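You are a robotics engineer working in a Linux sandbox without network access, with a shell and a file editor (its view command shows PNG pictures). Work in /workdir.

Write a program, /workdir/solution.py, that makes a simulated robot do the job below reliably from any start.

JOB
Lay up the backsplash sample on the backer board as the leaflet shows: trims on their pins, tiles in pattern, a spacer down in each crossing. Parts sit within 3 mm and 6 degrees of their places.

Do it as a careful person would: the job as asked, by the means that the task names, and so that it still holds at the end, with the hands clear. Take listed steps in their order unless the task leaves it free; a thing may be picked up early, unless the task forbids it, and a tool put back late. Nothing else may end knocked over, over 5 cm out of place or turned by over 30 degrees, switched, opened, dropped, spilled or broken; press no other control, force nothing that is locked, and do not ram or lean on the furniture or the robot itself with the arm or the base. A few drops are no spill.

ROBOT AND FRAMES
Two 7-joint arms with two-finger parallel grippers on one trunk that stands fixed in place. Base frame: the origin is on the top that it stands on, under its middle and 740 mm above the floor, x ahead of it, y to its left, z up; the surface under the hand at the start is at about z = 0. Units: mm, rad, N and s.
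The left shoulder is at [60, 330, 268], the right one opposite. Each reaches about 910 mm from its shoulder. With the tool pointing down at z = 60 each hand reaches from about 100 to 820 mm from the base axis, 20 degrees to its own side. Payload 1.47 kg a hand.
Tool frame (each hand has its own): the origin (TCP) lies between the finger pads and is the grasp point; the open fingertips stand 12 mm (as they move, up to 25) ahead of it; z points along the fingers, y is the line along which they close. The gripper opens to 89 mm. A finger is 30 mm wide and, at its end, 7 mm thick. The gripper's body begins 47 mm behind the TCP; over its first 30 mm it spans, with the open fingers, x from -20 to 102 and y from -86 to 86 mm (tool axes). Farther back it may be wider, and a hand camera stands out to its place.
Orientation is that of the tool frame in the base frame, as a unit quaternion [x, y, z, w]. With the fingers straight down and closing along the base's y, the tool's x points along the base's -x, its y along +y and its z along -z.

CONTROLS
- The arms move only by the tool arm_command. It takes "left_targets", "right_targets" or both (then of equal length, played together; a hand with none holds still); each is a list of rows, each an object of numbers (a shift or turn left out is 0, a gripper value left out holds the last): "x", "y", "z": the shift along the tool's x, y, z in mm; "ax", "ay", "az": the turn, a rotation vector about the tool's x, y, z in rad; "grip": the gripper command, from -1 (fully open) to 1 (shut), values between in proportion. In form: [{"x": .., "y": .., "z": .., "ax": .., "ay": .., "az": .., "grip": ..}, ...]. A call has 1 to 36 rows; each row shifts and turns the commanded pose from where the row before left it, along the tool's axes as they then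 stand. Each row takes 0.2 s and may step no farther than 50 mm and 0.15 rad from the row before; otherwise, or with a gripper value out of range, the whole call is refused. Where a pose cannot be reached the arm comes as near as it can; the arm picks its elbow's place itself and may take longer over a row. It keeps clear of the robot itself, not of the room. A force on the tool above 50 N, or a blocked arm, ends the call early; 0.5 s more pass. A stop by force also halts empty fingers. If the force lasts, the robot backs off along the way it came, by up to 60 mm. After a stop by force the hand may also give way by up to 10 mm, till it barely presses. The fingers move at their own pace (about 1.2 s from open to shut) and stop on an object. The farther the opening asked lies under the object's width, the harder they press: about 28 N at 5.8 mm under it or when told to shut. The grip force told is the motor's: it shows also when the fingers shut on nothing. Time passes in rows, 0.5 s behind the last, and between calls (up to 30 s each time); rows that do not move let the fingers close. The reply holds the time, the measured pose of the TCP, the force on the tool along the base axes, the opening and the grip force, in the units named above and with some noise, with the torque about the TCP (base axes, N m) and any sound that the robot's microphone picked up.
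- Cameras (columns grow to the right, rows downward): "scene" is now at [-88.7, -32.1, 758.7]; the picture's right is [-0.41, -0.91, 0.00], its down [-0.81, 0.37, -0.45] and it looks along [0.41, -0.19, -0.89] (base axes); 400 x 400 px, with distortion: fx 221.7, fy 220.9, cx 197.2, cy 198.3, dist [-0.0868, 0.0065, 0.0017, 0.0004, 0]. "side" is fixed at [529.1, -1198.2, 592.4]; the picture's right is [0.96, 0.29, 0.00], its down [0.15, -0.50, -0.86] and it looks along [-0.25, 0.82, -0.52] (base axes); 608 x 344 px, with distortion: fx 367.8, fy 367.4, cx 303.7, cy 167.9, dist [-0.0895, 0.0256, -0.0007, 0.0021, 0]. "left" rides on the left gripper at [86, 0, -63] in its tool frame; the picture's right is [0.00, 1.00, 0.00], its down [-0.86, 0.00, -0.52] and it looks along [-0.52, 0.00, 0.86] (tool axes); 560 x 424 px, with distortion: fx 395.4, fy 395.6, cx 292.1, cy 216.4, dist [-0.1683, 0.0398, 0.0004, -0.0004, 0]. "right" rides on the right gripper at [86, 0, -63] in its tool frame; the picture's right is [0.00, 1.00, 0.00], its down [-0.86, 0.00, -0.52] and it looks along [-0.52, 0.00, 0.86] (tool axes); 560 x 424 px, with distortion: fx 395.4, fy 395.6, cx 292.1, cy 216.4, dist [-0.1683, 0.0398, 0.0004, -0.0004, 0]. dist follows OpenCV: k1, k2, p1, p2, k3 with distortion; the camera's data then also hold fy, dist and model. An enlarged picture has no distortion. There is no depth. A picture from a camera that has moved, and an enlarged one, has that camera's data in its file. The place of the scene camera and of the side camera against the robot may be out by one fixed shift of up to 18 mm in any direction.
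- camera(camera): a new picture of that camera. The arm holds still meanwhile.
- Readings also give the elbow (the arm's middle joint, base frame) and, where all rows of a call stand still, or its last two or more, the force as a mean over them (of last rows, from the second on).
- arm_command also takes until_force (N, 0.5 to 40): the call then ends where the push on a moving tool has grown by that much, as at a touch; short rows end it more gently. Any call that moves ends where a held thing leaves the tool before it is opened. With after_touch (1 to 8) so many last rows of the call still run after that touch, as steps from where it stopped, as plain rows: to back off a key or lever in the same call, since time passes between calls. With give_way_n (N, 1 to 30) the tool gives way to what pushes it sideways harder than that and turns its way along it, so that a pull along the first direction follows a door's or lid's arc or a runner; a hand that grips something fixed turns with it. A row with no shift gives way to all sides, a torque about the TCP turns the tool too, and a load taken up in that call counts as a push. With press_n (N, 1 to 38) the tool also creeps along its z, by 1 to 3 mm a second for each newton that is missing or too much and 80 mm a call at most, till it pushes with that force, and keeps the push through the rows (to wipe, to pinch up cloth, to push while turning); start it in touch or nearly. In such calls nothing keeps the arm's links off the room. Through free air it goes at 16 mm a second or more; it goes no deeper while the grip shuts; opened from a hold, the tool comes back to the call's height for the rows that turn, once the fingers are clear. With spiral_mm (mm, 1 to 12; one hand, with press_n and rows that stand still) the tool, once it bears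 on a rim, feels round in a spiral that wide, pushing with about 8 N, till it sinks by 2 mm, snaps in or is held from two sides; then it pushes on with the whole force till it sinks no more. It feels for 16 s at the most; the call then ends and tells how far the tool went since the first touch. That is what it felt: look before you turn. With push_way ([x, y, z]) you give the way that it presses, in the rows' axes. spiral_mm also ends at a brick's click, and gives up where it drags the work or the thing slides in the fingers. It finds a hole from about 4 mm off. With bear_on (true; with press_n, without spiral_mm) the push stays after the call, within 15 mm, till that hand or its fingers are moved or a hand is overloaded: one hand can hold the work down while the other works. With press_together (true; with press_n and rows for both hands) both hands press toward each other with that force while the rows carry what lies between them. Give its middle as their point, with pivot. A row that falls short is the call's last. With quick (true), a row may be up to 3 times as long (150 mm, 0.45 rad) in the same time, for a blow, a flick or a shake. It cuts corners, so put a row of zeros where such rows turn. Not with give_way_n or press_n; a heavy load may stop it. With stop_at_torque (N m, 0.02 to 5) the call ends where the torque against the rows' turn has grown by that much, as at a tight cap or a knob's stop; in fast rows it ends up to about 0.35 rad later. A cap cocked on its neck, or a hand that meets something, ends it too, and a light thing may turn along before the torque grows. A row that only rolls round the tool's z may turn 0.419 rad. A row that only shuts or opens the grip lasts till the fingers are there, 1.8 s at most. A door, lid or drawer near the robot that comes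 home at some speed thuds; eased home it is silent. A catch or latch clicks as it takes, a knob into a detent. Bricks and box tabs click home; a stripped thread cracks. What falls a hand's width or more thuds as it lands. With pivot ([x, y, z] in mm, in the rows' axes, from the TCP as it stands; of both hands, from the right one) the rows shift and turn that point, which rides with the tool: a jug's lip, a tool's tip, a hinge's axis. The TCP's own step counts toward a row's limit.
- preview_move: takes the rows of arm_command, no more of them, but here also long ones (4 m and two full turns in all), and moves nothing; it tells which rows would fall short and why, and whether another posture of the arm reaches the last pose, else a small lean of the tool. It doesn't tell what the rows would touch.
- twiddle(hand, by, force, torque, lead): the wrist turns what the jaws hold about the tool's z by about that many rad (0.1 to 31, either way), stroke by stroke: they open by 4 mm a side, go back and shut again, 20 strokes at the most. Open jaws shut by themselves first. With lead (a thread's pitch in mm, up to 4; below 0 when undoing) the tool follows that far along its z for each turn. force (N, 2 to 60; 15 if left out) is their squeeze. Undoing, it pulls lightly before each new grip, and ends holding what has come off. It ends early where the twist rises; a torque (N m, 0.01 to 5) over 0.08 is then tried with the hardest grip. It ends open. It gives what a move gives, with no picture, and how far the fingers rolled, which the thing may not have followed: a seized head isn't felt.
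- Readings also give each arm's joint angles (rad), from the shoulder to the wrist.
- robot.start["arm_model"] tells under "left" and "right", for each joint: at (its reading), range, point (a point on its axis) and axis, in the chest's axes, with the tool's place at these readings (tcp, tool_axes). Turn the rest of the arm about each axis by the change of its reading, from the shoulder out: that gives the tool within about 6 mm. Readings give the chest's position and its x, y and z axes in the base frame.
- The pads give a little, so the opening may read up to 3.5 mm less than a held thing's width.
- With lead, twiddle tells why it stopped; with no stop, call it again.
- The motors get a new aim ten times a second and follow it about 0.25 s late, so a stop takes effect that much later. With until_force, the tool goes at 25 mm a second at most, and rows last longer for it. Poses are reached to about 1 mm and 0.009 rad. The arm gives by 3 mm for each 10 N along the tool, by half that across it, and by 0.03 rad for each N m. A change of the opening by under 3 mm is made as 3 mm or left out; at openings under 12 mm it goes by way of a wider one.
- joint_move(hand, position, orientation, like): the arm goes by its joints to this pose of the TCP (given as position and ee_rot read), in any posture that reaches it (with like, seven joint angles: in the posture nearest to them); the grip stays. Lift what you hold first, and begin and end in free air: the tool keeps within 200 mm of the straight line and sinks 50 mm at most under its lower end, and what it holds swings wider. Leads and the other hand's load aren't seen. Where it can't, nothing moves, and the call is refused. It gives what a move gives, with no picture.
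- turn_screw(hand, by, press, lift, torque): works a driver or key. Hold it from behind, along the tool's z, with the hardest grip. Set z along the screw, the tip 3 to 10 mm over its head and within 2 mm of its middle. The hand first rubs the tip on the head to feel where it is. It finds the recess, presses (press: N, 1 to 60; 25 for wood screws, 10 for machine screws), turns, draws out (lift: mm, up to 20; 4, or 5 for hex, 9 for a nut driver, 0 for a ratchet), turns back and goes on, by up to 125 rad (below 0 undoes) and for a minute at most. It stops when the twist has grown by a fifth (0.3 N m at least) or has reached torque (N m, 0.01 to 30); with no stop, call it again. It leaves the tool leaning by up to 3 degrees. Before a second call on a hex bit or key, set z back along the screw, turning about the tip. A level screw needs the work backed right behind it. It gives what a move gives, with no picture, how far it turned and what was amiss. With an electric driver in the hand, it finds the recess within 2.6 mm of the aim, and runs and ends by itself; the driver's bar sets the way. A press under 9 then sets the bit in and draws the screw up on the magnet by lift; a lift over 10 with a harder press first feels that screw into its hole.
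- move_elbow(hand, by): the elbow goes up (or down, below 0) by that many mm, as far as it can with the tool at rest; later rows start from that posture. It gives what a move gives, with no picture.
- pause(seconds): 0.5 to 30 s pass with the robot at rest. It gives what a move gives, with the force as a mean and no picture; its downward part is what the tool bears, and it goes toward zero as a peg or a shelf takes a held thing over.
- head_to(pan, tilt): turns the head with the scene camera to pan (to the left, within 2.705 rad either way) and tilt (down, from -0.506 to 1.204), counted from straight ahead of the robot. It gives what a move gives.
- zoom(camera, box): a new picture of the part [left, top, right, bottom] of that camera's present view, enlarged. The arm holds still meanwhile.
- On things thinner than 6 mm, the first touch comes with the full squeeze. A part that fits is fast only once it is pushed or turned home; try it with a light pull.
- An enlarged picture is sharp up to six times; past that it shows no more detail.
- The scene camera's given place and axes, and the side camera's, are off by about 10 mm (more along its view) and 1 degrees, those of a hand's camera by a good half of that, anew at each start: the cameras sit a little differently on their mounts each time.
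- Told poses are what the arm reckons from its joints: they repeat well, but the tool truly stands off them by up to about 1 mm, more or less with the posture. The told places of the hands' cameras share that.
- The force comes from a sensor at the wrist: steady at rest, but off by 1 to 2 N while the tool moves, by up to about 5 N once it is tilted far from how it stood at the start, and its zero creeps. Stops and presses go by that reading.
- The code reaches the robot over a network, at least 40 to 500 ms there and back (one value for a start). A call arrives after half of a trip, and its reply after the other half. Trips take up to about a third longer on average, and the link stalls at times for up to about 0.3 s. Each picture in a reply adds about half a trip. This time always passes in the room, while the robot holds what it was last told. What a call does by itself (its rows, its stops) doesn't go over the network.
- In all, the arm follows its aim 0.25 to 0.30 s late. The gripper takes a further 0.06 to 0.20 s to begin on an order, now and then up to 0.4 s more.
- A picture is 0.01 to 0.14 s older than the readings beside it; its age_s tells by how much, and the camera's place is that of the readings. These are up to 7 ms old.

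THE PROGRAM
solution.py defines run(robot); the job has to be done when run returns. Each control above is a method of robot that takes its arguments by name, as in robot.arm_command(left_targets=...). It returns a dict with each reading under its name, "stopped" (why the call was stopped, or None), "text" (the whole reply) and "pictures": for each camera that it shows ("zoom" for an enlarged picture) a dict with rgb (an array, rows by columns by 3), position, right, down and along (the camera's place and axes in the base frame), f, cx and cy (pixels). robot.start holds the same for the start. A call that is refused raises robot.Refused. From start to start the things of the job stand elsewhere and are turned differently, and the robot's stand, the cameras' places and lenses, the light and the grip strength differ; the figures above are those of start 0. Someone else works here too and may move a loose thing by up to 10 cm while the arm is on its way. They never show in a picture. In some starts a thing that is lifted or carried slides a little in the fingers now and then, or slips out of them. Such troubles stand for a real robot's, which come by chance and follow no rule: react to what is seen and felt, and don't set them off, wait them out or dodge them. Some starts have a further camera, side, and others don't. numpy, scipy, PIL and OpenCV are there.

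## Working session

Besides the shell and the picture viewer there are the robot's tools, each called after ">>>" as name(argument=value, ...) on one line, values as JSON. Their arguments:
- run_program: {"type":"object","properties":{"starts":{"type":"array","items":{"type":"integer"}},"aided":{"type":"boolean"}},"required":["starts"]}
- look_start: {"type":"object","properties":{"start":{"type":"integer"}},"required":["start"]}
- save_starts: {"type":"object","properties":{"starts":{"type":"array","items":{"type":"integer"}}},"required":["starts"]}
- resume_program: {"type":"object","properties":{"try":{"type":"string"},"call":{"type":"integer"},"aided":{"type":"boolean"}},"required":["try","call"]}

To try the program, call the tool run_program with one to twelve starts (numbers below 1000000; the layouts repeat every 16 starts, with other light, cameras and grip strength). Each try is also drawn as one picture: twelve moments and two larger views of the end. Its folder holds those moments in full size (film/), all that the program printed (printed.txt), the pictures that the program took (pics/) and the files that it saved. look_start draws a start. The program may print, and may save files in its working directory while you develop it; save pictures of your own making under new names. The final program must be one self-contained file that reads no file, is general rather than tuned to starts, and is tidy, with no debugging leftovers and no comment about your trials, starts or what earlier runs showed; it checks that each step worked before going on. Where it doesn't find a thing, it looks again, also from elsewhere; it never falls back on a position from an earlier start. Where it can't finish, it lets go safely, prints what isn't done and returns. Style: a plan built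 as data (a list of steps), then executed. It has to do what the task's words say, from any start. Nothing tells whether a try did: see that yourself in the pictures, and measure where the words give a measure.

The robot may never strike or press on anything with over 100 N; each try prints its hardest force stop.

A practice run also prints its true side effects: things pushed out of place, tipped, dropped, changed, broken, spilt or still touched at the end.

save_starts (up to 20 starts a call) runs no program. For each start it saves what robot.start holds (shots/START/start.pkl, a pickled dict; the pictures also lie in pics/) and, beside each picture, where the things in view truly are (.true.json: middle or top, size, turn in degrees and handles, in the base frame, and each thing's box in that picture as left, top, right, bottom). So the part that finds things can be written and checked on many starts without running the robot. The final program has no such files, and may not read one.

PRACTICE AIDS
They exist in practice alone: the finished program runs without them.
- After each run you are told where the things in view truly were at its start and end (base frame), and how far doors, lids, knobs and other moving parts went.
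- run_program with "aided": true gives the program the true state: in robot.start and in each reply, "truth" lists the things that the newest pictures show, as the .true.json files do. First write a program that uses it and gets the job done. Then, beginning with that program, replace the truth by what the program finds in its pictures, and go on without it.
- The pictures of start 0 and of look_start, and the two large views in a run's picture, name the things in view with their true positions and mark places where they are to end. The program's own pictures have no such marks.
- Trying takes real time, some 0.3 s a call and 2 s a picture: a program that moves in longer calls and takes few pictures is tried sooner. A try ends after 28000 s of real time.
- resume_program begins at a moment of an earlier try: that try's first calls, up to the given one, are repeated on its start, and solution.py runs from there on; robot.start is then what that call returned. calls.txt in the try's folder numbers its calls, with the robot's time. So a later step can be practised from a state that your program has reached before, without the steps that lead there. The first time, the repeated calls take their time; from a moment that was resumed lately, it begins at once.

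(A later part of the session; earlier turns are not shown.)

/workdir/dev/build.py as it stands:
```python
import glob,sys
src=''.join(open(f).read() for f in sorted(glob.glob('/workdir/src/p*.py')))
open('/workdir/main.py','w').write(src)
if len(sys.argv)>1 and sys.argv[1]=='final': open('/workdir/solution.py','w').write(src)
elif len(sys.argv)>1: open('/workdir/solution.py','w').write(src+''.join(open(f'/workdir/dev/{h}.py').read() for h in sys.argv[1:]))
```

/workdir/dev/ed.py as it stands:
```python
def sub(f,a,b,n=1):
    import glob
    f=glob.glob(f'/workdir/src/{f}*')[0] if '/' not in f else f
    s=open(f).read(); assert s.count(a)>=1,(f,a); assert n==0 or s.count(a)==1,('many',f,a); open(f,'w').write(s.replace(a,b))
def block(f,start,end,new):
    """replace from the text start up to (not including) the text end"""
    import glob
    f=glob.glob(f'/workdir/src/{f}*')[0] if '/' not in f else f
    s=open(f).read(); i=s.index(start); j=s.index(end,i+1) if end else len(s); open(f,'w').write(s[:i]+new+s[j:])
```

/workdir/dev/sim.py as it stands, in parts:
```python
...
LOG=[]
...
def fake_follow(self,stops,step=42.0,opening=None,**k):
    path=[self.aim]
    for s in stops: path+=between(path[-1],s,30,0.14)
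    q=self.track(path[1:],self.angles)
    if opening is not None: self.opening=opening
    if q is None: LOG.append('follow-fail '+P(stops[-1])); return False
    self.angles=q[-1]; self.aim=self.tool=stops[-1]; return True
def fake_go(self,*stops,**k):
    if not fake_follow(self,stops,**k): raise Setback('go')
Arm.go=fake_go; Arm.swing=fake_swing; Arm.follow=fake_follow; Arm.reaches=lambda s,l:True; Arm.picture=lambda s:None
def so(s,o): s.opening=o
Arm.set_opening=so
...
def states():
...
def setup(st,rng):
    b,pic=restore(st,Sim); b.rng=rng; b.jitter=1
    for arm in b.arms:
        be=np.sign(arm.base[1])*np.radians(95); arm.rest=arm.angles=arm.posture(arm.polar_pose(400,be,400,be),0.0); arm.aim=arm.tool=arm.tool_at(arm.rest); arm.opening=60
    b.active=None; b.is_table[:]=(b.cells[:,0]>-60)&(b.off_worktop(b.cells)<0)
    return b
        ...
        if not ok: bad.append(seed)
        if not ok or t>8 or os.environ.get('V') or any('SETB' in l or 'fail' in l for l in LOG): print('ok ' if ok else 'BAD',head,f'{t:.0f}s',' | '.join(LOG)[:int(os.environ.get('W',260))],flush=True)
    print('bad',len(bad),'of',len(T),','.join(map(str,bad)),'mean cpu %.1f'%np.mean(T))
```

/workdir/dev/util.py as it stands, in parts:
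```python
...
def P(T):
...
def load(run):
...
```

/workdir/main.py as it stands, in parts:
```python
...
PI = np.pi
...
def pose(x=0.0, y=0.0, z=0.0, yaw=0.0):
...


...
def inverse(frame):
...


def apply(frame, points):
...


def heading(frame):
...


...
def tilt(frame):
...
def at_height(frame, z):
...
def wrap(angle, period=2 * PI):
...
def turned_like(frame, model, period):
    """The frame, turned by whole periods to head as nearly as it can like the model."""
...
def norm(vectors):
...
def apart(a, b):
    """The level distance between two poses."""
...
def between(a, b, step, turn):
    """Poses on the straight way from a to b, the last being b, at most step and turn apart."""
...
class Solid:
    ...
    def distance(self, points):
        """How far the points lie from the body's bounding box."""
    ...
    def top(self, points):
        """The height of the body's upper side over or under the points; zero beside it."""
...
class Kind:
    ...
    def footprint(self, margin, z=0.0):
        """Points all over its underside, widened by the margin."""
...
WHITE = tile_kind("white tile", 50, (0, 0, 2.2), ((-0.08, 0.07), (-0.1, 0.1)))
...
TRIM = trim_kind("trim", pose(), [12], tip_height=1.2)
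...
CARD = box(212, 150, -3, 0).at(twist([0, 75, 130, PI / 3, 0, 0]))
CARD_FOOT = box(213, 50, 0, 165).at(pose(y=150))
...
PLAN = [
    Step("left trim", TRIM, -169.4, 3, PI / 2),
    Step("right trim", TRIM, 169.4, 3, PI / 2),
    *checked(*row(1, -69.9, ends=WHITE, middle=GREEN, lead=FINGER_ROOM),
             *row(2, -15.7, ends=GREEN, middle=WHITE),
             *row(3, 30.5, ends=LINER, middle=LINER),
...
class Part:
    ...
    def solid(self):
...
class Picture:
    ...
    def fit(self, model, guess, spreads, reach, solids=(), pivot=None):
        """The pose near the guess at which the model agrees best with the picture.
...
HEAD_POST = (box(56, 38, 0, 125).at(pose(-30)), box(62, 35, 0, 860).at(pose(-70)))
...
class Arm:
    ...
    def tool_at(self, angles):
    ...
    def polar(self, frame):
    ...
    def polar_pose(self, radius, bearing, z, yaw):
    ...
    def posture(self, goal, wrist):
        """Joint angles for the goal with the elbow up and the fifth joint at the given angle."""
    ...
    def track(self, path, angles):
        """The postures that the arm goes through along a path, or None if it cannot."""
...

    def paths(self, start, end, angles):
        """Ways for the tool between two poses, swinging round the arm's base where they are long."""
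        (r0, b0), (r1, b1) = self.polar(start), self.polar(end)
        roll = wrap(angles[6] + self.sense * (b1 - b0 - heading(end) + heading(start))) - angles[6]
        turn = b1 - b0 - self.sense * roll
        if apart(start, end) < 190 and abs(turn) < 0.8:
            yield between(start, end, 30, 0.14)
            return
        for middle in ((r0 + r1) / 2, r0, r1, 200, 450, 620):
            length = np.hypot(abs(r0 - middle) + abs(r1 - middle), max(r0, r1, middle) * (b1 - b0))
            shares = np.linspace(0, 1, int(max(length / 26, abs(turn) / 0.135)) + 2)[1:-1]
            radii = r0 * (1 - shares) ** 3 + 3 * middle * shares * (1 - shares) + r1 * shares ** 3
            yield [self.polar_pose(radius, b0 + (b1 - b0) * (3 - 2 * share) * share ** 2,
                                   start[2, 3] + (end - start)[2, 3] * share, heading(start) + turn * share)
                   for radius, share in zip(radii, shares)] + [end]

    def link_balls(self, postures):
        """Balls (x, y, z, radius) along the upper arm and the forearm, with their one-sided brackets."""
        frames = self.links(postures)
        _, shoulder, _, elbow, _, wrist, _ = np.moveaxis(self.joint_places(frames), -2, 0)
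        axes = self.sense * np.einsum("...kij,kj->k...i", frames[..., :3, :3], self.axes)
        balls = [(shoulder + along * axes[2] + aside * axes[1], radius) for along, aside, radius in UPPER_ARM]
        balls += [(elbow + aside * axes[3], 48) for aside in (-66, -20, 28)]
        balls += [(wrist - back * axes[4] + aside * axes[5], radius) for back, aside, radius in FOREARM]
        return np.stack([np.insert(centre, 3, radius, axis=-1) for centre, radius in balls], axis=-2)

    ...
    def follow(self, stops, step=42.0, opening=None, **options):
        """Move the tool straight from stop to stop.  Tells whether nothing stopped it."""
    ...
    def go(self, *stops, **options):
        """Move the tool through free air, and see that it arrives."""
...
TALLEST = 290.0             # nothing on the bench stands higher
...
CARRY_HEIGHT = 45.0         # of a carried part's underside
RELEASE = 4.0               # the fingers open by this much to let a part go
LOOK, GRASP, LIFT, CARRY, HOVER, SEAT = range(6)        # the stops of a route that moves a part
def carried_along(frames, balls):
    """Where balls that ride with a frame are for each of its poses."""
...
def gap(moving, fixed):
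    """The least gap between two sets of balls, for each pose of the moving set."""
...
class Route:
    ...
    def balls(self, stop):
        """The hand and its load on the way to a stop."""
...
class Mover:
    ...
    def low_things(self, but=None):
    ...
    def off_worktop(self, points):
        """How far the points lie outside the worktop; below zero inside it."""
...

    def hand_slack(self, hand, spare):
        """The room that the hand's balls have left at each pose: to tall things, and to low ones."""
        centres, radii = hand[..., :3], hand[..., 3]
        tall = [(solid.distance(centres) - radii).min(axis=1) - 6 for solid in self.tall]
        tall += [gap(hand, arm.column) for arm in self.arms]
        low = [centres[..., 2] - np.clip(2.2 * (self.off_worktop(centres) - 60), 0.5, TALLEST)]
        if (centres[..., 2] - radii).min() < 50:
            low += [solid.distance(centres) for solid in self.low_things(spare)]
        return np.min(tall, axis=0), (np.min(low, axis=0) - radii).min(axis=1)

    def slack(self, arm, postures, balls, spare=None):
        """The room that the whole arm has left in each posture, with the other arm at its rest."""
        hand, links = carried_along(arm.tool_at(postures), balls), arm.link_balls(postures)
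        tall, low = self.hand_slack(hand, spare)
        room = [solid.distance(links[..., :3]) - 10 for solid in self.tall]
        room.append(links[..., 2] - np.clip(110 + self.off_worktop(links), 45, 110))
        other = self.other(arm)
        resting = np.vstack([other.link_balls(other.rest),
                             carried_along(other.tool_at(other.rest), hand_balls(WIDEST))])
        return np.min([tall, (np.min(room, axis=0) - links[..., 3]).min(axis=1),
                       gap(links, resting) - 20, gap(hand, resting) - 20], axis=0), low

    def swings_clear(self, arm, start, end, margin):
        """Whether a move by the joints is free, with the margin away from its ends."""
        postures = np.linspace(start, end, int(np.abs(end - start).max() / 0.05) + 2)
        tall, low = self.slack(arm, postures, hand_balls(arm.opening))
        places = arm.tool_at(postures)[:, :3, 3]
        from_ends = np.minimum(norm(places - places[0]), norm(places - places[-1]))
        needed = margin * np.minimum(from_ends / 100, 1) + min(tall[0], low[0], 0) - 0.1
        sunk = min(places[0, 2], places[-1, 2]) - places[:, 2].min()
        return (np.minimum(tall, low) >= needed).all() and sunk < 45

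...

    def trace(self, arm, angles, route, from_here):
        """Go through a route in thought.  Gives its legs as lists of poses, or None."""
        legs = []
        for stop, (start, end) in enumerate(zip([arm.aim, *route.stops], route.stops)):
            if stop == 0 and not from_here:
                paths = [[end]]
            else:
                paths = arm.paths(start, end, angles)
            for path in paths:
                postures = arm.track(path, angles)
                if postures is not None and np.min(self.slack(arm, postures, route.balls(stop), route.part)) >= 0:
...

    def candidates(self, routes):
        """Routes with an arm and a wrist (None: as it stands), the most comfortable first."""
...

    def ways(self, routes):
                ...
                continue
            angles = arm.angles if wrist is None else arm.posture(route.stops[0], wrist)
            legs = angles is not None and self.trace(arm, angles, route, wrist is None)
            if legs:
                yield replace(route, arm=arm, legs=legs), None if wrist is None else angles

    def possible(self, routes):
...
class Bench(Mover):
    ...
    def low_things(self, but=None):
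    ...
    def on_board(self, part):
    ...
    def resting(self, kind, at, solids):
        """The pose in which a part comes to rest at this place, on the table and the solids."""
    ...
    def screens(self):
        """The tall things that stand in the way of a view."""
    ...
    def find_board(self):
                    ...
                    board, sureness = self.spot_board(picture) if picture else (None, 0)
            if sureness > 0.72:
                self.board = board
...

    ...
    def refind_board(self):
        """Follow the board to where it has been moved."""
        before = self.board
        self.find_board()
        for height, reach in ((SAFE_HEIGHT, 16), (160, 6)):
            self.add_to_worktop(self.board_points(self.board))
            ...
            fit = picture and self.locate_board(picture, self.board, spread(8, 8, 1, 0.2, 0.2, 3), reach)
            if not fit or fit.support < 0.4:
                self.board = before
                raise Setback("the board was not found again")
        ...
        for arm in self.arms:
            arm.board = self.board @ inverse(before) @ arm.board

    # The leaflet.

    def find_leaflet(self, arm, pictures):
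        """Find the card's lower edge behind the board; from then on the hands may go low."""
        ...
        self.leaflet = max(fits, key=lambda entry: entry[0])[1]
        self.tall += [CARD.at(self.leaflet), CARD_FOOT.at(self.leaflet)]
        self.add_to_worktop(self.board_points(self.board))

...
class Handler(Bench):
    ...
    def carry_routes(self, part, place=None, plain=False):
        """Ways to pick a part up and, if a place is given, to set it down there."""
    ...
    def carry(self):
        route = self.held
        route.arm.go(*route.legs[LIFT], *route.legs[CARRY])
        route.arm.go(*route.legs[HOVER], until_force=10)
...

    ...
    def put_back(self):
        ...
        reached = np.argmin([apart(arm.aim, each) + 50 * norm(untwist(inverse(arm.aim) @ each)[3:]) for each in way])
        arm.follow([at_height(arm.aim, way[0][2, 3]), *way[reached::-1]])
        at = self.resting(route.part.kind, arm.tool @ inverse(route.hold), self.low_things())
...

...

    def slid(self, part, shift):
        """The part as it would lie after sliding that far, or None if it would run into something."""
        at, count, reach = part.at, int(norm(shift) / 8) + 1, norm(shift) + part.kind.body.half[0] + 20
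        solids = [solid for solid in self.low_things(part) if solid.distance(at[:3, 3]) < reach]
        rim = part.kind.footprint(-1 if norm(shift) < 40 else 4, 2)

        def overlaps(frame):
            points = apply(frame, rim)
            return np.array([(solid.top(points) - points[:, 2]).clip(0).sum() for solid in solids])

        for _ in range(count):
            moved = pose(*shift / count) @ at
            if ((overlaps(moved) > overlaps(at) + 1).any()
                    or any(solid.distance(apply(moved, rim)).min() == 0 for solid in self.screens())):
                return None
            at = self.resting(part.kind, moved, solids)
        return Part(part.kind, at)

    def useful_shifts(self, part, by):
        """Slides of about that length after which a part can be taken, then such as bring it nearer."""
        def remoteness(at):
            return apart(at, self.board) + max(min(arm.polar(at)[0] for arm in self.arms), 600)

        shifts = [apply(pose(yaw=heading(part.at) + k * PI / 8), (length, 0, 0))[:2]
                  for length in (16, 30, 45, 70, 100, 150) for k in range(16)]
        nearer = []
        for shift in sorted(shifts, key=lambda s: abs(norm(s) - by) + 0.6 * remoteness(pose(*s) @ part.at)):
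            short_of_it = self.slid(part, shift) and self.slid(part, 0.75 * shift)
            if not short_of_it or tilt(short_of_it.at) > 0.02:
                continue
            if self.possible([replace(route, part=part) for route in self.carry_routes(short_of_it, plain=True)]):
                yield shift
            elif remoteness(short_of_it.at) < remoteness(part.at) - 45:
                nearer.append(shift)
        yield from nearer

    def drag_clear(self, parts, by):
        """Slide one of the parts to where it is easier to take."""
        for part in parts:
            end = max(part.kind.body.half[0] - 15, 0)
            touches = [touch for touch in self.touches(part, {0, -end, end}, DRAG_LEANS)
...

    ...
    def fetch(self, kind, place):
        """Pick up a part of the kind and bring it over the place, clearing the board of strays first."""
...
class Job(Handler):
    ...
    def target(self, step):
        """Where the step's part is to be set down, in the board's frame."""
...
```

View /tmp/v.png

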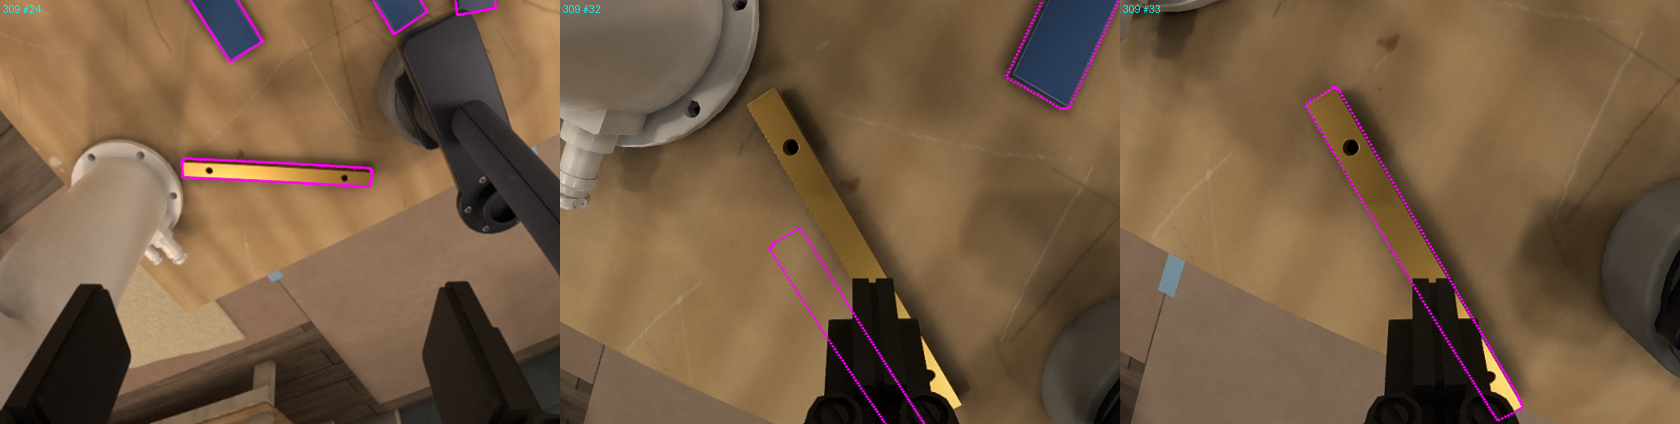

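```bash
cd /workdir && for d in runs/0[123]*_start*; do n=${d##*start}; l=$(grep -a "find_leaflet" $d/log.txt 2>/dev/null | head -1 | sed -e 's/.*find_leaflet //' -e 's/ \[cpu.*//'); [ -n "$l" ] && echo "L$((n%16)) $l"; done | sort -V | awk '{a[$1]=a[$1]" "$2$3} END{for(k in a) print k,a[k]}' | sort -V | sed -e 's/,0.[0-9]y/ y/g' -e 's/,-0.[0-9]y/ y/g' | cut -c1-220; grep -a "spot_board" runs/036_start315/log.txt | sed -e 's/.*spot_board #[0-9]* //' -e 's/ \[cpu.*//' | grep -v None | head -40 | tr '\n' ' '; grep -a "spot_board" runs/036_start315/log.txt | grep -c None
```

```text
L0  (11.4,208.5 y1.2) (11.6,209.0 y1.1) (11.6,209.1 y1.1) (11.6,209.1 y1.1) (12.2,209.6 y1.1) (12.2,209.7 y1.2) (12.3,209.4 y1.2) (12.5,209.6 y1.2) (14.5,209.7 y1.2)
L1  (80.9,205.1 y-1.2) (81.5,204.0 y-1.1) (81.6,204.9 y-1.1) (81.7,204.7 y-1.1) (81.8,205.4 y-1.2)
L2  (-90.1,213.3 y0.8) (-90.1,213.4 y0.7) (-90.4,213.3 y0.7) (-90.5,212.5 y0.8) (-90.7,213.3 y0.7)
L3  (16.7,203.4 y-1.2) (17.0,203.1 y-1.1) (17.0,203.1 y-1.1) (17.0,203.9 y-1.1) (17.3,203.6 y-1.1)
L4  (1.1,198.6 y-0.1) (1.2,198.8 y-0.1) (1.5,198.1 y0.0) (1.6,198.1 y-0.1) (3.7,197.9 y-0.0)
L5  self.find_leaflet(list(pictures)) (15.8,215.7 y-0.8) (16.1,214.5 y-0.7) (16.3,214.4 y-0.7) (16.3,214.4 y-0.7) (17.4,211.6 y-1.0)
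L6  (7.9,195.1 y0.3) (8.0,194.3 y0.4) (8.0,194.6 y0.3) (8.1,195.1 y0.2) (8.2,194.7 y0.3) (8.6,194.6 y0.3)
L7  (10.3,229.7 y-1.7) (10.3,230.1 y-1.7) (10.8,229.7 y-1.7) (12.2,228.9 y-1.6)
L8  (6.5,202.5 y0.3) (6.6,202.3 y0.3) (7.0,202.4 y0.3) (7.9,203.3 y0.4)
L9  (-6.1,209.0 y0.1) (-6.1,209.7 y0.1) (-6.2,209.1 y0.1)
L10  (-9.1,194.7 y5.2) (-9.3,194.0 y5.0) (-9.5,193.6 y5.1) (-10.3,194.4 y5.0)
L11  (0.3,208.5 y-2.3) (1.1,207.7 y-2.4) (2.2,208.7 y-2.5) (2.3,209.3 y-2.6)
L12  (0.2,196.9 y-0.0) (0.8,197.7 y0.0) (1.8,198.6 y0.1)
L13  (13.9,202.8 y-1.6) (14.0,202.9 y-1.6) (14.6,203.2 y-1.6)
L14  (-7.2,205.8 y-1.0) (-9.7,204.7 y-1.3)
L15  (0.7,198.8 y-0.6) (0.9,199.7 y-0.6) (1.0,198.8 y-0.5)
(298.4,-298.7,0.0 y-87.8) 0.67 (300.1,-291.0,0.0 y-87.8) 0.95 (237.5,-322.2,0.0 y-96.4) 0.48 (234.8,-344.1,0.0 y-96.4) 0.62 (237.3,-343.8,0.0 y-93.6) 0.61 (235.5,-295.6,0.0 y-93.6) 0.47 (233.0,-354.9,0.0 y-96.4) 0.61 (255.4,-363.2,0.0 y83.1) 0.61 (236.1,-317.6,0.0 y-96.4) 0.68 (241.6,-294.3,0.0 y-96.4) 0.61 (260.7,-298.6,0.0 y85.9) 0.55 (234.7,-314.6,0.0 y-96.4) 0.62 (234.9,-343.4,0.0 y-96.4) 0.60 (232.4,-348.4,0.0 y-96.4) 0.61 (236.8,-340.3,0.0 y-96.4) 0.62 (234.9,-327.8,0.0 y-96.4) 0.65 (235.0,-326.8,0.0 y-93.6) 0.68 (234.8,-349.6,0.0 y-93.6) 0.61 (263.0,-303.5,0.0 y85.9) 0.65 (237.6,-316.0,0.0 y-96.4) 0.65 (235.2,-345.7,0.0 y-93.6) 0.60 (259.2,-341.8,0.0 y85.9) 0.61 (234.3,-342.9,0.0 y-93.6) 0.64 (233.9,-312.7,0.0 y-96.4) 0.55 (240.6,-318.6,0.0 y-93.6) 0.65 (233.0,-356.8,0.0 y-96.4) 0.54 (259.2,-355.3,0.0 y85.9) 0.62 (255.6,-359.8,0.0 y85.9) 0.62 (264.2,-304.6,0.0 y85.9) 0.59 (235.8,-332.8,0.0 y-96.4) 0.64 (237.8,-329.7,0.0 y-96.4) 0.73 (257.7,-360.5,0.0 y85.9) 0.65 (259.8,-356.9,0.0 y85.9) 0.48 (235.1,-347.4,0.0 y-96.4) 0.60 (239.3,-295.7,0.0 y-96.4) 0.56 (618.3,545.9,0.0 y88.8) 0.53 (237.4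,-327.8,0.0 y-96.4) 0.66 (256.2,-362.2,0.0 y83.1) 0.65 (234.7,-347.4,0.0 y-93.6) 0.55 (235.1,-315.8,0.0 y-96.4) 0.51 77
```

```bash
cd /workdir && export OMP_NUM_THREADS=1 && W=200 dev/L 036_start315 3180 3366 | grep -a "picture\|SETB\|ODD\|pick_up\|in_hand\|wanted" | grep -a -B1 "SETB\|ODD\|pick_up\|in_hand\|wanted" | cut -c1-140 | head -60
```

```text
[3186.8 c1712] picture #581 right
[3186.8 c1712] note wanted (354.3,-449.4,0.0 y54.2) #581 green:0 white:2 blue :0 trim:0 space:1
[3191.4 c1716] picture #582 right
[3191.4 c1716] SETBACK the spacer is not where it was
--
[3213.8 c1729] picture #587 right
[3213.8 c1729] measure ODD #587 fallen spacer (356.3,-454.6,0.0 y90.2)
[3213.8 c1729] SETBACK the spacer is not where it was
--
[3231.8 c1737] picture #590 right
[3231.8 c1737] SETBACK the fallen spacer is not where it was
[3238.0 c1740] picture #591 right
[3238.0 c1740] measure ODD #591 fallen spacer (353.7,-453.2,0.0 y-97.2)
--
[3250.5 c1748] picture #594 right
[3250.5 c1748] measure ODD #594 fallen spacer (356.2,-454.2,0.0 y90.8)
[3250.5 c1748] SETBACK the spacer is not where it was
--
[3267.9 c1756] picture #597 right
[3267.9 c1756] SETBACK the fallen spacer is not where it was
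--
[3282.0 c1764] picture #600 right
[3282.0 c1764] note wanted (353.8,-450.0,0.0 y99.1) #600 green:0 white:2 blue :0 trim:0 space:1
[3287.1 c1768] picture #601 right
[3287.1 c1768] note wanted (353.6,-449.8,0.0 y80.7) #601 green:0 white:2 blue :0 trim:0 space:1
[3294.9 c1771] pick_up spacer (353.6,-449.8,0.0 y80.7) hold (3.9,-3.9,39.1 y135.0 tilt-0.0,-12.6) w 13.9
[3300.8 c1774] picture #602 right
[3300.8 c1774] in_hand #602 hold (6.0,-7.1,35.3 y132.6 tilt-0.6,-22.8) 20/26 pin17
[3300.8 c1774] SETBACK the spacer has slid too far in the fingers
[3316.2 c1782] picture #603 right
[3316.2 c1782] measure ODD #603 fallen spacer (365.0,-432.3,0.0 y51.6)
[3320.2 c1784] picture #604 right
[3320.2 c1784] measure ODD #604 fallen spacer (364.2,-432.4,0.0 y52.1)
--
[3331.3 c1790] picture #606 right
[3331.3 c1790] measure ODD #606 fallen spacer (364.7,-432.7,0.0 y52.5)
[3331.3 c1790] SETBACK the spacer is not where it was
[3335.1 c1792] picture #607 right
[3335.1 c1792] measure ODD #607 fallen spacer (364.5,-432.6,0.0 y51.6)
[3338.5 c1794] picture #608 right
[3338.5 c1794] measure ODD #608 fallen spacer (364.6,-432.3,0.0 y51.8)
[3344.8 c1798] picture #609 right
[3344.8 c1798] measure ODD #609 fallen spacer (364.1,-432.8,0.0 y52.1)
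[3344.8 c1798] note wanted (364.1,-432.8,0.0 y52.1) #609 green:0 white:2 blue :0 trim:0 space:0
[3349.9 c1802] picture #610 right
[3349.9 c1802] measure ODD #610 fallen spacer (364.0,-433.0,0.0 y52.0)
[3349.9 c1802] note wanted (364.0,-433.0,0.0 y52.0) #610 green:0 white:2 blue :0 trim:0 space:0
[3356.1 c1804] pick_up fallen spacer (364.0,-433.0,0.0 y52.0) hold (19.6,0.0,29.0 y0.0 tilt0.0,16.0) w 13.6
```

```bash
cd /workdir && export OMP_NUM_THREADS=1 && cp -r src /tmp/src_036 && rm -f /tmp/states.pkl && python3 - <<'E'
import sys; sys.path.insert(0,'/workdir/dev')
from sim import *
print(sorted(states()))
E
T=540 W=200 dev/S 0 120 | cut -c1-250
```

```text
[0, 1, 2, 3, 4, 5, 6, 7, 8, 9, 10, 11, 12, 13, 14, 15]
bad 0 of 60  mean cpu 0.3
ok  76 L14 green tile (19.0,-158.4,0.0 y67.0) r176 97s drag l lean 20 to (45.6,-170.7,-0.0 y67.1) | pick l (57.3,-143.7,24.1 y67.4)
bad 0 of 60  mean cpu 2.0
```

```bash
cd /workdir && export OMP_NUM_THREADS=1 && T=280 W=150 dev/S 120 400 | cut -c1-220; T=280 W=150 dev/S 10000 10080 | cut -c1-220
```

```text
ok  143 L6 white tile (0.1,191.5,0.0 y100.0) r151 18s pick lF (-1.1,206.9,24.1 y-79.9) | down (315.5,98.3,0.0 y-45.1) | pick r (315.7,98.9,24.1 y135.1)
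BAD 215 L5 white tile (994.9,-197.9,0.0 y125.1) r944 0s SETBACK no white tile can be brought to its place | SETBACK no white tile can be brought to its place | SETBACK no white tile can be brought to its pl
ok  230 L14 green tile (17.6,-131.0,0.0 y119.9) r203 4s SETBACK a green tile lies otherwise than it seemed | drag r lean 20 to (43.8,-117.3,-0.0 y119.2) | pick l (59.6,-141.6,24.1 y-61.0)
BAD 231 L8 spacer (610.2,-47.1,0.0 y-9.7) r619 1s SETBACK no spacer can be brought to its place | SETBACK no spacer can be brought to its place | SETBACK no spacer can be brought to its place | SETBAC
bad 2 of 140 215,231 mean cpu 0.6
BAD 263 L5 white tile (964.2,-211.2,0.0 y128.4) r912 1s SETBACK no white tile can be brought to its place | SETBACK no white tile can be brought to its place | SETBACK no white tile can be brought to its pl
BAD 329 L15 blue liner (75.2,-417.7,0.0 y-164.1) r89 1s SETBACK no blue liner can be brought to its place | SETBACK no blue liner can be brought to its place | SETBACK no blue liner can be brought to its pl
BAD 338 L13 white tile (82.3,-226.0,0.0 y147.0) r106 2s SETBACK no white tile can be brought to its place | SETBACK no white tile can be brought to its place | SETBACK no white tile can be brought to its pl
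ok  351 L14 white tile (31.8,143.9,0.0 y46.0) r188 4s SETBACK a white tile lies otherwise than it seemed | pick lF (52.6,165.8,24.1 y45.8) | down (231.2,50.2,0.0 y0.2) | pick l (229.9,49.3,24.1 y-0.1)
ok  371 L3 green tile (212.6,266.2,0.0 y0.3) r166 18s SETBACK a green tile lies otherwise than it seemed | pick lF (211.9,266.7,24.1 y-0.2) | down (353.7,129.8,0.0 y-45.4) | pick l (352.8,131.0,24.1 y-45.
ok  372 L14 white tile (20.5,128.4,0.0 y-16.3) r205 9s travel-fail (25.0,-728.4,400.0 y-95.0)->(34.8,124.2,100.0 y163.7) | pick rF (35.3,125.2,24.1 y-16.3)
ok  397 L6 white tile (80.8,-50.6,0.0 y75.8) r280 2s SETBACK a white tile lies otherwise than it seemed | drag r lean 0 to (116.9,-77.7,0.0 y75.5) | pick rF (115.4,-75.8,24.1 y-104.0)
bad 3 of 140 263,329,338 mean cpu 0.6
BAD 10001 L12 white tile (46.7,-233.9,0.0 y10.2) r97 1s SETBACK no white tile can be brought to its place | SETBACK no white tile can be brought to its place | SETBACK no white tile can be brought to its pl
BAD 10002 L6 spacer (122.2,402.5,0.0 y121.3) r96 0s SETBACK no spacer can be brought to its place | SETBACK no spacer can be brought to its place | SETBACK no spacer can be brought to its place | SETBAC
ok  10009 L2 spacer (-1.9,161.0,0.0 y50.6) r180 70s pick lF (2.9,160.8,38.9 y-174.7) | down (270.2,30.9,0.0 y-90.8) | pick l (269.9,30.2,37.1 y-91.0)
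BAD 10010 L15 spacer (87.0,229.6,0.0 y74.0) r104 5s SETBACK no spacer can be brought to its place | SETBACK no spacer can be brought to its place | SETBACK no spacer can be brought to its place | SETBAC
ok  10014 L8 white tile (41.1,511.8,0.0 y-158.6) r183 53s SETBACK a white tile lies otherwise than it seemed | pick lF (26.7,507.6,24.1 y21.1) | down (198.8,84.8,0.0 y-46.5) | pick r (198.7,84.5,24.1 y133.7)
BAD 10043 L12 blue liner (73.6,-436.4,0.0 y31.8) r107 2s SETBACK no blue liner can be brought to its place | SETBACK no blue liner can be brought to its place | SETBACK no blue liner can be brought to its pl
```

```bash
cd /workdir && export OMP_NUM_THREADS=1 && cat > /tmp/e.py <<'E'
import sys; sys.path.insert(0,'/workdir/dev')
from ed import *
block('p4','    def paths(self, start, end, angles):','    def link_balls','''    def paths(self, start, end, angles):
        """Groups of like ways for the tool between two poses; long ones swing round the arm's base."""
        (r0, b0), (r1, b1) = self.polar(start), self.polar(end)
        roll = wrap(angles[6] + self.sense * (b1 - b0 - heading(end) + heading(start))) - angles[6]
        turn = b1 - b0 - self.sense * roll
        if apart(start, end) < 190 and abs(turn) < 0.8:
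            return [[between(start, end, 30, 0.14)]]

        def curve(middle, bulge):
            sweep = max(r0, r1, middle) * (abs(b1 - b0) + abs(bulge))
            count = int(max(np.hypot(abs(r0 - middle) + abs(r1 - middle), sweep) / 26, abs(turn) / 0.135)) + 2
            path = []
            for share in np.linspace(0, 1, count)[1:-1]:
                weights = np.array([1, 3, 3, 1]) * share ** np.arange(4) * (1 - share) ** np.arange(4)[::-1]
                radius, bearing = weights @ [(r0, b0), (middle, b0 + bulge), (middle, b1 + bulge), (r1, b1)]
                z = start[2, 3] + (end - start)[2, 3] * share
                path.append(self.polar_pose(radius, bearing, z, heading(start) + turn * share))
            return [*path, end]

        return [[curve(middle, bulge) for bulge in (0, 0.2, -0.2)] for middle in ((r0 + r1) / 2, r0, r1, 200, 450, 620)]

''')
block('p5','    def hand_slack(self, hand, spare):','        room = [solid.distance(links','''    def tall_slack(self, hand):
        """The room that the hand's balls have left to the tall things, at each of its poses."""
        room = [(solid.distance(hand[..., :3]) - hand[..., 3]).min(axis=1) - 6 for solid in self.tall]
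        return np.min(room + [gap(hand, arm.column) for arm in self.arms], axis=0)

    def hand_slack(self, hand, spare):
        """The room that the hand's balls have left at each pose: to tall things, and to low ones."""
        centres, radii = hand[..., :3], hand[..., 3]
        low = [centres[..., 2] - np.clip(2.2 * (self.off_worktop(centres) - 60), 0.5, TALLEST)]
        if (centres[..., 2] - radii).min() < 50:
            low += [solid.distance(centres) for solid in self.low_things(spare)]
        return self.tall_slack(hand), (np.min(low, axis=0) - radii).min(axis=1)

    def berth(self, path, balls):
        """How widely the hand passes the tall things all along a path.  Near its ends, less room is as good."""
        hand = carried_along(np.array(path), balls)
        hand = np.concatenate(np.linspace(hand[:-1], hand[1:], 4, axis=1)[:, 1:])
        places = hand[..., :2].mean(axis=1)
        from_ends = np.minimum(norm(places - places[0]), norm(places - places[-1]))
        return min(WIDE_BERTH, *self.tall_slack(hand) / np.clip(from_ends / 100, 0.001, 1))

    def slack(self, arm, postures, balls, spare=None):
        """The room that the whole arm has left in each posture, with the other arm at its rest."""
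        hand, links = carried_along(arm.tool_at(postures), balls), arm.link_balls(postures)
        tall, low = self.hand_slack(hand, spare)
''')
block('p5','    def trace(self','    def candidates','''    def leg(self, arm, angles, start, end, balls, spare):
        """The roomiest free path between two tool poses and the posture at its end, or None."""
        rated = [max(((self.berth([start, *path], balls), path) for path in group), key=lambda entry: entry[0])
                 for group in arm.paths(start, end, angles)]
        for berth, path in sorted(rated, key=lambda entry: -entry[0]):
            postures = arm.track(path, angles) if berth >= NARROW_BERTH else None
            if postures is not None and np.min(self.slack(arm, postures, balls, spare)) >= 0:
                return path, postures[-1]
        return None, None

    def trace(self, arm, angles, route, start):
        """Go through a route in thought.  Gives its legs as lists of poses, or None."""
        legs = []
        for stop, ends in enumerate(zip([start, *route.stops], route.stops)):
            path, angles = self.leg(arm, angles, *ends, route.balls(stop), route.part)
            if path is None:
                return None
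            legs.append(path)
        return legs

''')
sub('p5','''            angles = arm.angles if wrist is None else arm.posture(route.stops[0], wrist)
            legs = angles is not None and self.trace(arm, angles, route, wrist is None)
''','''            angles = arm.angles if wrist is None else arm.posture(route.stops[0], wrist)
            legs = angles is not None and self.trace(arm, angles, route, arm.aim if wrist is None else route.stops[0])
''')
sub('p5','''RELEASE = 4.0 ''','''WIDE_BERTH = 25.0           # room left to tall things in passing, if it can be had
NARROW_BERTH = 10.0
RELEASE = 4.0 ''')
block('p7','    def slid(self','    def drag_clear','''    def slid(self, part, shift):
        """The part as it would lie after sliding that far, or None if it would run into something."""
        at, count, reach = part.at, int(norm(shift) / 8) + 1, norm(shift) + part.kind.body.half[0] + 20
        low, tall = ([solid for solid in solids if solid.distance(at[:3, 3]) < reach]
                     for solids in (self.low_things(part), self.screens()))
        rim = part.kind.footprint(-1 if norm(shift) < 40 else 4, 2)

        def overlaps(frame):
            points = apply(frame, rim)
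            return np.array([(solid.top(points) - points[:, 2]).clip(0).sum() for solid in low + tall])

        for _ in range(count):
            moved = pose(*shift / count) @ at
            if (overlaps(moved) > overlaps(at) + 1).any():
                return None
            at = self.resting(part.kind, moved, low)
        return Part(part.kind, at)

    def useful_shifts(self, part, by):
        """Slides of about that length after which a part can be taken, then such as just bring it nearer."""
        def remoteness(at):
            return apart(at, self.board) + max(min(arm.polar(at)[0] for arm in self.arms), 600)

        shifts = [apply(pose(yaw=heading(part.at) + k * PI / 8), (length, 0, 0))[:2]
                  for length in (16, 30, 45, 70, 100, 150) for k in range(16)]
        nearer, farther = [], []
        for shift in sorted(shifts, key=lambda s: abs(norm(s) - by) + 0.6 * remoteness(pose(*s) @ part.at)):
            short_of_it = self.slid(part, shift) and self.slid(part, 0.75 * shift)
            if not short_of_it or tilt(short_of_it.at) > 0.02:
                continue
            gain = remoteness(part.at) - remoteness(short_of_it.at)
            if not self.possible([replace(route, part=part) for route in self.carry_routes(short_of_it, plain=True)]):
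                nearer += [shift] * bool(gain > 30)
            elif gain > 0 or self.on_board(part):
                yield shift
            elif norm(shift) < 50:
                farther.append(shift)
        yield from nearer + farther

''')
E
python3 /tmp/e.py && python3 dev/build.py && python3 - <<'E'
import sys; sys.path.insert(0,'/workdir/dev')
from ed import *
sub('/workdir/dev/sim.py','''    q=self.track(path[1:],self.angles)
''','''    q=self.track(path[1:],self.angles)
    b=CUR[0]
    if b.held is not None and len(path)>2:
        dense=[g for a,c in zip(path,path[1:]) for g in between(a,c,4,0.02)]
        hand=carried_along(np.array(dense),b.held.balls(CARRY))
        room=np.min([(s.distance(hand[...,:3])-hand[...,3]).min(axis=1) for s in b.tall],axis=0)
        if room.min()<12: LOG.append(f'TIGHT {room.min():.0f} at {room.argmin()}/{len(room)}')
''')
sub('/workdir/dev/sim.py','LOG=[]\n','LOG=[];CUR=[None]\n')
sub('/workdir/dev/sim.py','b.rng=rng; b.jitter=1','b.rng=rng; b.jitter=1; CUR[0]=b')
sub('/workdir/dev/sim.py',"any('SETB' in l or","any('SETB' in l or 'TIGHT' in l or")
E
cat > /tmp/a.py <<'E'
import sys; sys.path.insert(0,'/workdir/dev')
from sim import *
S={s['n']:s for s in load('036_start309')}
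b=setup(S[31],np.random.default_rng(0))
b.loose=[p for p in b.loose if not b.on_board(p)]
t=time.process_time(); b.fetch(TRIM,b.board@PLAN[1].place); print(LOG,time.process_time()-t); LOG.clear()
S={s['n']:s for s in load('036_start315')}
b=setup(S[104],np.random.default_rng(0))
step=[s for s in PLAN if s.name=='right white tile of row 4'][0]
t=time.process_time(); b.fetch(WHITE,b.board@b.target(step)); print(LOG,time.process_time()-t); r=b.held
print([P(x) for x in r.legs[CARRY]][:12],b.berth([r.stops[LIFT],*r.legs[CARRY]],r.balls(CARRY)))
E
python3 /tmp/a.py
```

```text
['drag r lean 0 to (94.6,152.7,0.0 y56.3)', 'pick r (115.1,182.1,26.8 y56.2)'] 7.494135088
['pick r (610.1,39.9,24.1 y86.7)'] 0.36089126999999976
['(572.9,25.9,69.1 y86.9)', '(539.7,10.1,69.1 y87.1)', '(510.1,-7.2,69.1 y87.2)', '(483.6,-25.3,69.1 y87.4)', '(460.1,-43.8,69.1 y87.6)', '(439.2,-62.5,69.1 y87.7)', '(420.5,-81.1,69.1 y87.9)', '(403.9,-99.3,69.1 y88.1)', '(389.2,-116.9,69.1 y88.2)', '(376.1,-134.0,69.1 y88.4)', '(364.6,-150.4,69.1 y88.6)', '(354.4,-166.0,69.1 y88.7)'] 12.065568153056063
```

```bash
cd /workdir && export OMP_NUM_THREADS=1 && cat > /tmp/e.py <<'E'
import sys; sys.path.insert(0,'/workdir/dev')
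from ed import *
sub('p5','.max() / 0.05) + 2)','.max() / 0.025) + 2)')
sub('p7','route.arm.go(*route.legs[LIFT], *route.legs[CARRY])','route.arm.go(*route.legs[LIFT], *route.legs[CARRY], step=20)')
sub('p7','arm.follow([at_height(arm.aim, way[0][2, 3]), *way[reached::-1]])','arm.follow([at_height(arm.aim, way[0][2, 3]), *way[reached::-1]], step=20)')
sub('p6','            if sureness > 0.72:','            if sureness > (0.58 if self.laid else 0.72):')
sub('p6','''        """Follow the board to where it has been moved."""
        before = self.board
        self.find_board()
''','''        """Follow the board to where it has been moved, and see whether the leaflet has moved too."""
        before = self.board
        self.find_board()
        self.board = turned_like(self.board, before, PI)
''')
sub('p6','''            if not fit or fit.support < 0.4:
                self.board = before''','''            if not fit or fit.support < 0.55:
                self.board = before''')
sub('p6','''            arm.board = self.board @ inverse(before) @ arm.board
''','''            arm.board = self.board @ inverse(before) @ arm.board
        self.find_leaflet(self.active, [])
''')
sub('p6','self.tall += [CARD.at(self.leaflet), CARD_FOOT.at(self.leaflet)]','self.tall = [*HEAD_POST, CARD.at(self.leaflet), CARD_FOOT.at(self.leaflet)]')
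E
python3 /tmp/e.py && python3 dev/build.py && T=570 W=200 dev/S 0 400 | cut -c1-260
```

```text
ok  3 L2 blue liner (89.8,-455.4,0.0 y102.3) r129 42s pick rF (95.3,-469.9,25.8 y-77.8) | down (262.0,-529.0,0.0 y-45.8) | pick rF (261.8,-529.5,25.8 y-46.1)
ok  11 L7 spacer (553.3,-649.8,0.0 y3.3) r588 0s pick r (552.0,-648.7,37.1 y-86.7) | TIGHT 12 at 0/104
ok  19 L14 spacer (465.2,-84.4,0.0 y-22.5) r474 0s pick r (465.7,-84.1,37.1 y22.2) | TIGHT 9 at 0/66
ok  49 L0 spacer (453.5,-181.9,0.0 y-24.9) r421 0s pick r (454.4,-180.8,37.1 y-24.6) | TIGHT 12 at 0/61
ok  59 L2 spacer (547.1,-396.7,0.0 y-8.0) r492 0s pick r (547.3,-396.0,37.1 y-7.6) | TIGHT 8 at 0/84
ok  65 L7 spacer (540.8,-651.1,0.0 y-51.9) r578 0s pick r (540.9,-652.0,37.1 y-141.9) | TIGHT 8 at 0/95
ok  67 L2 spacer (532.3,-364.1,0.0 y12.1) r474 0s pick r (531.5,-363.4,37.1 y-123.0) | TIGHT 12 at 0/68
ok  76 L14 green tile (19.0,-158.4,0.0 y67.0) r176 114s drag l lean 20 to (45.6,-170.7,-0.0 y67.1) | pick l (57.3,-143.7,24.1 y67.4)
ok  80 L6 white tile (13.5,135.4,0.0 y108.6) r200 9s drag r lean 20 to (32.4,114.6,0.0 y108.6) | pick rF (27.0,128.7,24.1 y-71.2) | TIGHT 7 at 3/229
ok  82 L1 white tile (183.0,319.5,0.0 y43.0) r124 52s SETBACK a white tile lies otherwise than it seemed | pick lF (206.4,338.7,24.1 y42.9) | down (391.8,90.1,0.0 y-90.2) | pick l (391.2,90.2,24.1 y89.9)
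ok  90 L15 spacer (455.0,-151.2,0.0 y-21.3) r434 0s pick r (454.8,-151.1,37.1 y-20.8) | TIGHT 9 at 0/75
ok  98 L10 spacer (576.7,-140.8,0.0 y22.1) r550 1s pick r (579.1,-145.2,38.9 y-68.0) | TIGHT 8 at 0/169
ok  102 L12 spacer (502.7,-435.5,0.0 y101.2) r455 0s pick r (502.9,-435.4,37.1 y100.4) | TIGHT 9 at 0/83
ok  116 L8 white tile (75.9,-205.2,0.0 y91.4) r126 87s drag l lean 20 to (96.5,-182.5,-0.0 y91.5) | pick rF (96.9,-183.4,24.1 y91.8)
ok  118 L11 spacer (528.9,-21.9,0.0 y6.7) r561 1s pick r (528.1,-22.6,37.1 y6.7) | TIGHT 11 at 0/128
ok  138 L15 white tile (61.5,-222.9,0.0 y4.3) r107 10s drag l lean 43 to (126.3,-147.0,0.0 y4.7) | pick rF (126.4,-147.9,24.1 y4.7)
ok  143 L6 white tile (0.1,191.5,0.0 y100.0) r151 50s pick lF (-1.1,206.9,24.1 y-79.9) | down (315.5,98.3,0.0 y-45.1) | pick r (315.7,98.9,24.1 y135.1)
ok  144 L10 spacer (603.1,368.9,0.0 y48.4) r545 1s pick l (602.3,374.2,38.9 y93.4) | TIGHT 9 at 0/170
ok  161 L3 green tile (595.6,77.2,0.0 y11.7) r592 1s pick l (594.8,76.6,24.1 y-168.3) | TIGHT 9 at 11/199
ok  166 L6 white tile (44.1,196.7,0.0 y83.6) r134 108s drag r lean 20 to (63.0,172.8,0.0 y83.4) | pick r (63.9,173.8,24.1 y-97.1)
ok  172 L10 spacer (477.7,117.5,0.0 y6.0) r469 0s pick l (478.7,118.1,37.1 y50.9) | TIGHT 11 at 0/47
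ok  188 L11 white tile (57.0,91.6,0.0 y29.3) r239 0s pick r (57.0,93.0,24.1 y29.4) | TIGHT 7 at 13/221
ok  202 L7 white tile (55.6,87.3,0.0 y9.4) r243 0s pick r (70.4,89.1,24.1 y9.8) | TIGHT 10 at 15/247
ok  207 L4 spacer (450.0,-493.0,0.0 y-4.3) r423 0s pick r (449.7,-491.9,37.1 y-3.8) | TIGHT 10 at 0/60
ok  211 L7 spacer (526.5,-640.8,0.0 y-17.7) r561 0s pick r (527.0,-642.0,37.1 y-152.4) | TIGHT 10 at 0/91
BAD 215 L5 white tile (994.9,-197.9,0.0 y125.1) r944 0s SETBACK no white tile can be brought to its place | SETBACK no white tile can be brought to its place | SETBACK no white tile can be brought to its place | SETBACK no white tile can be brought to its 
ok  226 L6 white tile (5.2,136.3,0.0 y122.1) r201 1s pick l (20.5,111.1,24.1 y-58.2) | TIGHT 7 at 1/209
ok  229 L13 spacer (527.4,-562.7,0.0 y19.3) r522 0s pick r (527.7,-561.5,37.1 y109.0) | TIGHT 6 at 0/92
ok  230 L14 green tile (17.6,-131.0,0.0 y119.9) r203 6s SETBACK a green tile lies otherwise than it seemed | drag r lean 20 to (43.8,-117.3,-0.0 y119.2) | pick l (59.6,-141.6,24.1 y-61.0)
BAD 231 L8 spacer (610.2,-47.1,0.0 y-9.7) r619 1s SETBACK no spacer can be brought to its place | SETBACK no spacer can be brought to its place | SETBACK no spacer can be brought to its place | SETBACK no spacer can be brought to its place
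ok  233 L4 green tile (126.9,-36.2,0.0 y141.1) r301 0s pick r (127.8,-36.5,24.1 y141.5) | TIGHT 11 at 0/127
ok  236 L13 spacer (553.1,-40.6,0.0 y56.7) r572 1s pick r (552.2,-40.6,37.1 y56.6) | TIGHT 8 at 1/125
ok  240 L6 white tile (41.0,134.8,0.0 y128.5) r196 0s pick r (60.0,111.1,24.1 y-51.8) | TIGHT 11 at 23/190
ok  248 L13 spacer (476.5,-382.8,0.0 y-2.9) r420 0s pick r (476.2,-382.8,37.1 y42.4) | TIGHT 9 at 0/47
ok  250 L11 spacer (455.2,-355.7,0.0 y21.8) r396 0s pick r (455.4,-355.0,37.1 y22.0) | TIGHT 9 at 0/40
BAD 263 L5 white tile (964.2,-211.2,0.0 y128.4) r912 1s SETBACK no white tile can be brought to its place | SETBACK no white tile can be brought to its place | SETBACK no white tile can be brought to its place | SETBACK no white tile can be brought to its 
ok  278 L13 spacer (459.9,-250.2,0.0 y17.9) r408 0s pick r (460.1,-249.8,37.1 y18.4) | TIGHT 10 at 0/47
ok  297 L8 spacer (642.9,-44.3,0.0 y6.3) r649 2s drag l lean 20 to (546.8,-15.2,0.0 y5.9) | pick r (544.9,-16.0,37.1 y5.1) | TIGHT 9 at 0/127
ok  299 L2 spacer (558.2,-375.1,0.0 y37.2) r500 0s pick r (561.5,-379.6,38.9 y127.0) | TIGHT 8 at 10/95
ok  309 L14 white tile (61.8,91.1,0.0 y42.4) r239 0s pick r (72.1,101.8,24.1 y42.3) | TIGHT 7 at 0/170
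ok  317 L8 spacer (455.3,-385.4,0.0 y-19.6) r399 0s pick r (456.1,-385.8,37.1 y25.8) | TIGHT 11 at 0/40
ok  318 L4 spacer (501.6,-540.2,0.0 y20.1) r489 0s pick r (502.2,-539.6,37.1 y109.7) | TIGHT 11 at 0/81
ok  323 L5 blue liner (91.5,7.0,0.0 y31.5) r325 1s pick l (91.5,6.8,25.8 y31.2) | TIGHT 7 at 0/112
BAD 329 L15 blue liner (75.2,-417.7,0.0 y-164.1) r89 1s SETBACK no blue liner can be brought to its place | SETBACK no blue liner can be brought to its place | SETBACK no blue liner can be brought to its place | SETBACK no blue liner can be brought to its 
ok  334 L15 spacer (533.2,-28.5,0.0 y68.8) r561 0s pick r (532.2,-28.9,37.1 y68.5) | TIGHT 11 at 0/120
ok  335 L7 spacer (456.4,-484.0,0.0 y-17.4) r425 0s pick r (457.3,-484.8,37.1 y27.2) | TIGHT 11 at 0/47
BAD 338 L13 white tile (82.3,-226.0,0.0 y147.0) r106 9s drag l lean 43 to (126.9,-234.3,-0.0 y147.2) | SETBACK no white tile can be brought to its place | SETBACK no white tile can be brought to its place | SETBACK no white tile can be brought to its place
ok  340 L0 spacer (468.1,-158.9,0.0 y-10.0) r443 0s pick r (467.0,-158.2,37.1 y34.8) | TIGHT 8 at 0/70
ok  351 L14 white tile (31.8,143.9,0.0 y46.0) r188 5s SETBACK a white tile lies otherwise than it seemed | pick lF (52.6,165.8,24.1 y45.8) | down (231.2,50.2,0.0 y0.2) | pick l (229.9,49.3,24.1 y-0.1)
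BAD 357 L15 white tile (104.6,-236.2,0.0 y-3.8) r104 5s SETBACK no white tile can be brought to its place | SETBACK no white tile can be brought to its place | SETBACK no white tile can be brought to its place | SETBACK no white tile can be brought to its 
ok  371 L3 green tile (212.6,266.2,0.0 y0.3) r166 42s SETBACK a green tile lies otherwise than it seemed | pick lF (211.9,266.7,24.1 y-0.2) | down (353.7,129.8,0.0 y-45.4) | pick l (352.8,131.0,24.1 y-45.3)
ok  372 L14 white tile (20.5,128.4,0.0 y-16.3) r205 17s travel-fail (25.0,-728.4,400.0 y-95.0)->(34.8,124.2,100.0 y163.7) | pick rF (35.3,125.2,24.1 y-16.3)
ok  375 L9 spacer (596.2,-561.7,0.0 y52.3) r584 0s pick r (596.5,-561.9,37.1 y-127.2) | TIGHT 8 at 0/108
ok  384 L7 spacer (603.8,-670.2,0.0 y-4.1) r642 0s pick r (603.1,-670.5,37.1 y-4.1) | TIGHT 7 at 11/119
ok  396 L15 spacer (561.0,-558.4,0.0 y50.8) r551 0s pick r (561.7,-558.4,37.1 y-84.5) | TIGHT 8 at 0/101
ok  397 L6 white tile (80.8,-50.6,0.0 y75.8) r280 3s SETBACK a white tile lies otherwise than it seemed | drag r lean 0 to (116.9,-77.7,0.0 y75.5) | pick rF (115.4,-75.8,24.1 y-104.0)
ok  398 L6 white tile (50.9,-72.3,0.0 y77.3) r258 1s pick r (46.9,-87.4,24.1 y-102.9) | TIGHT 3 at 0/166
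bad 6 of 200 215,231,263,329,338,357 mean cpu 1.0
```

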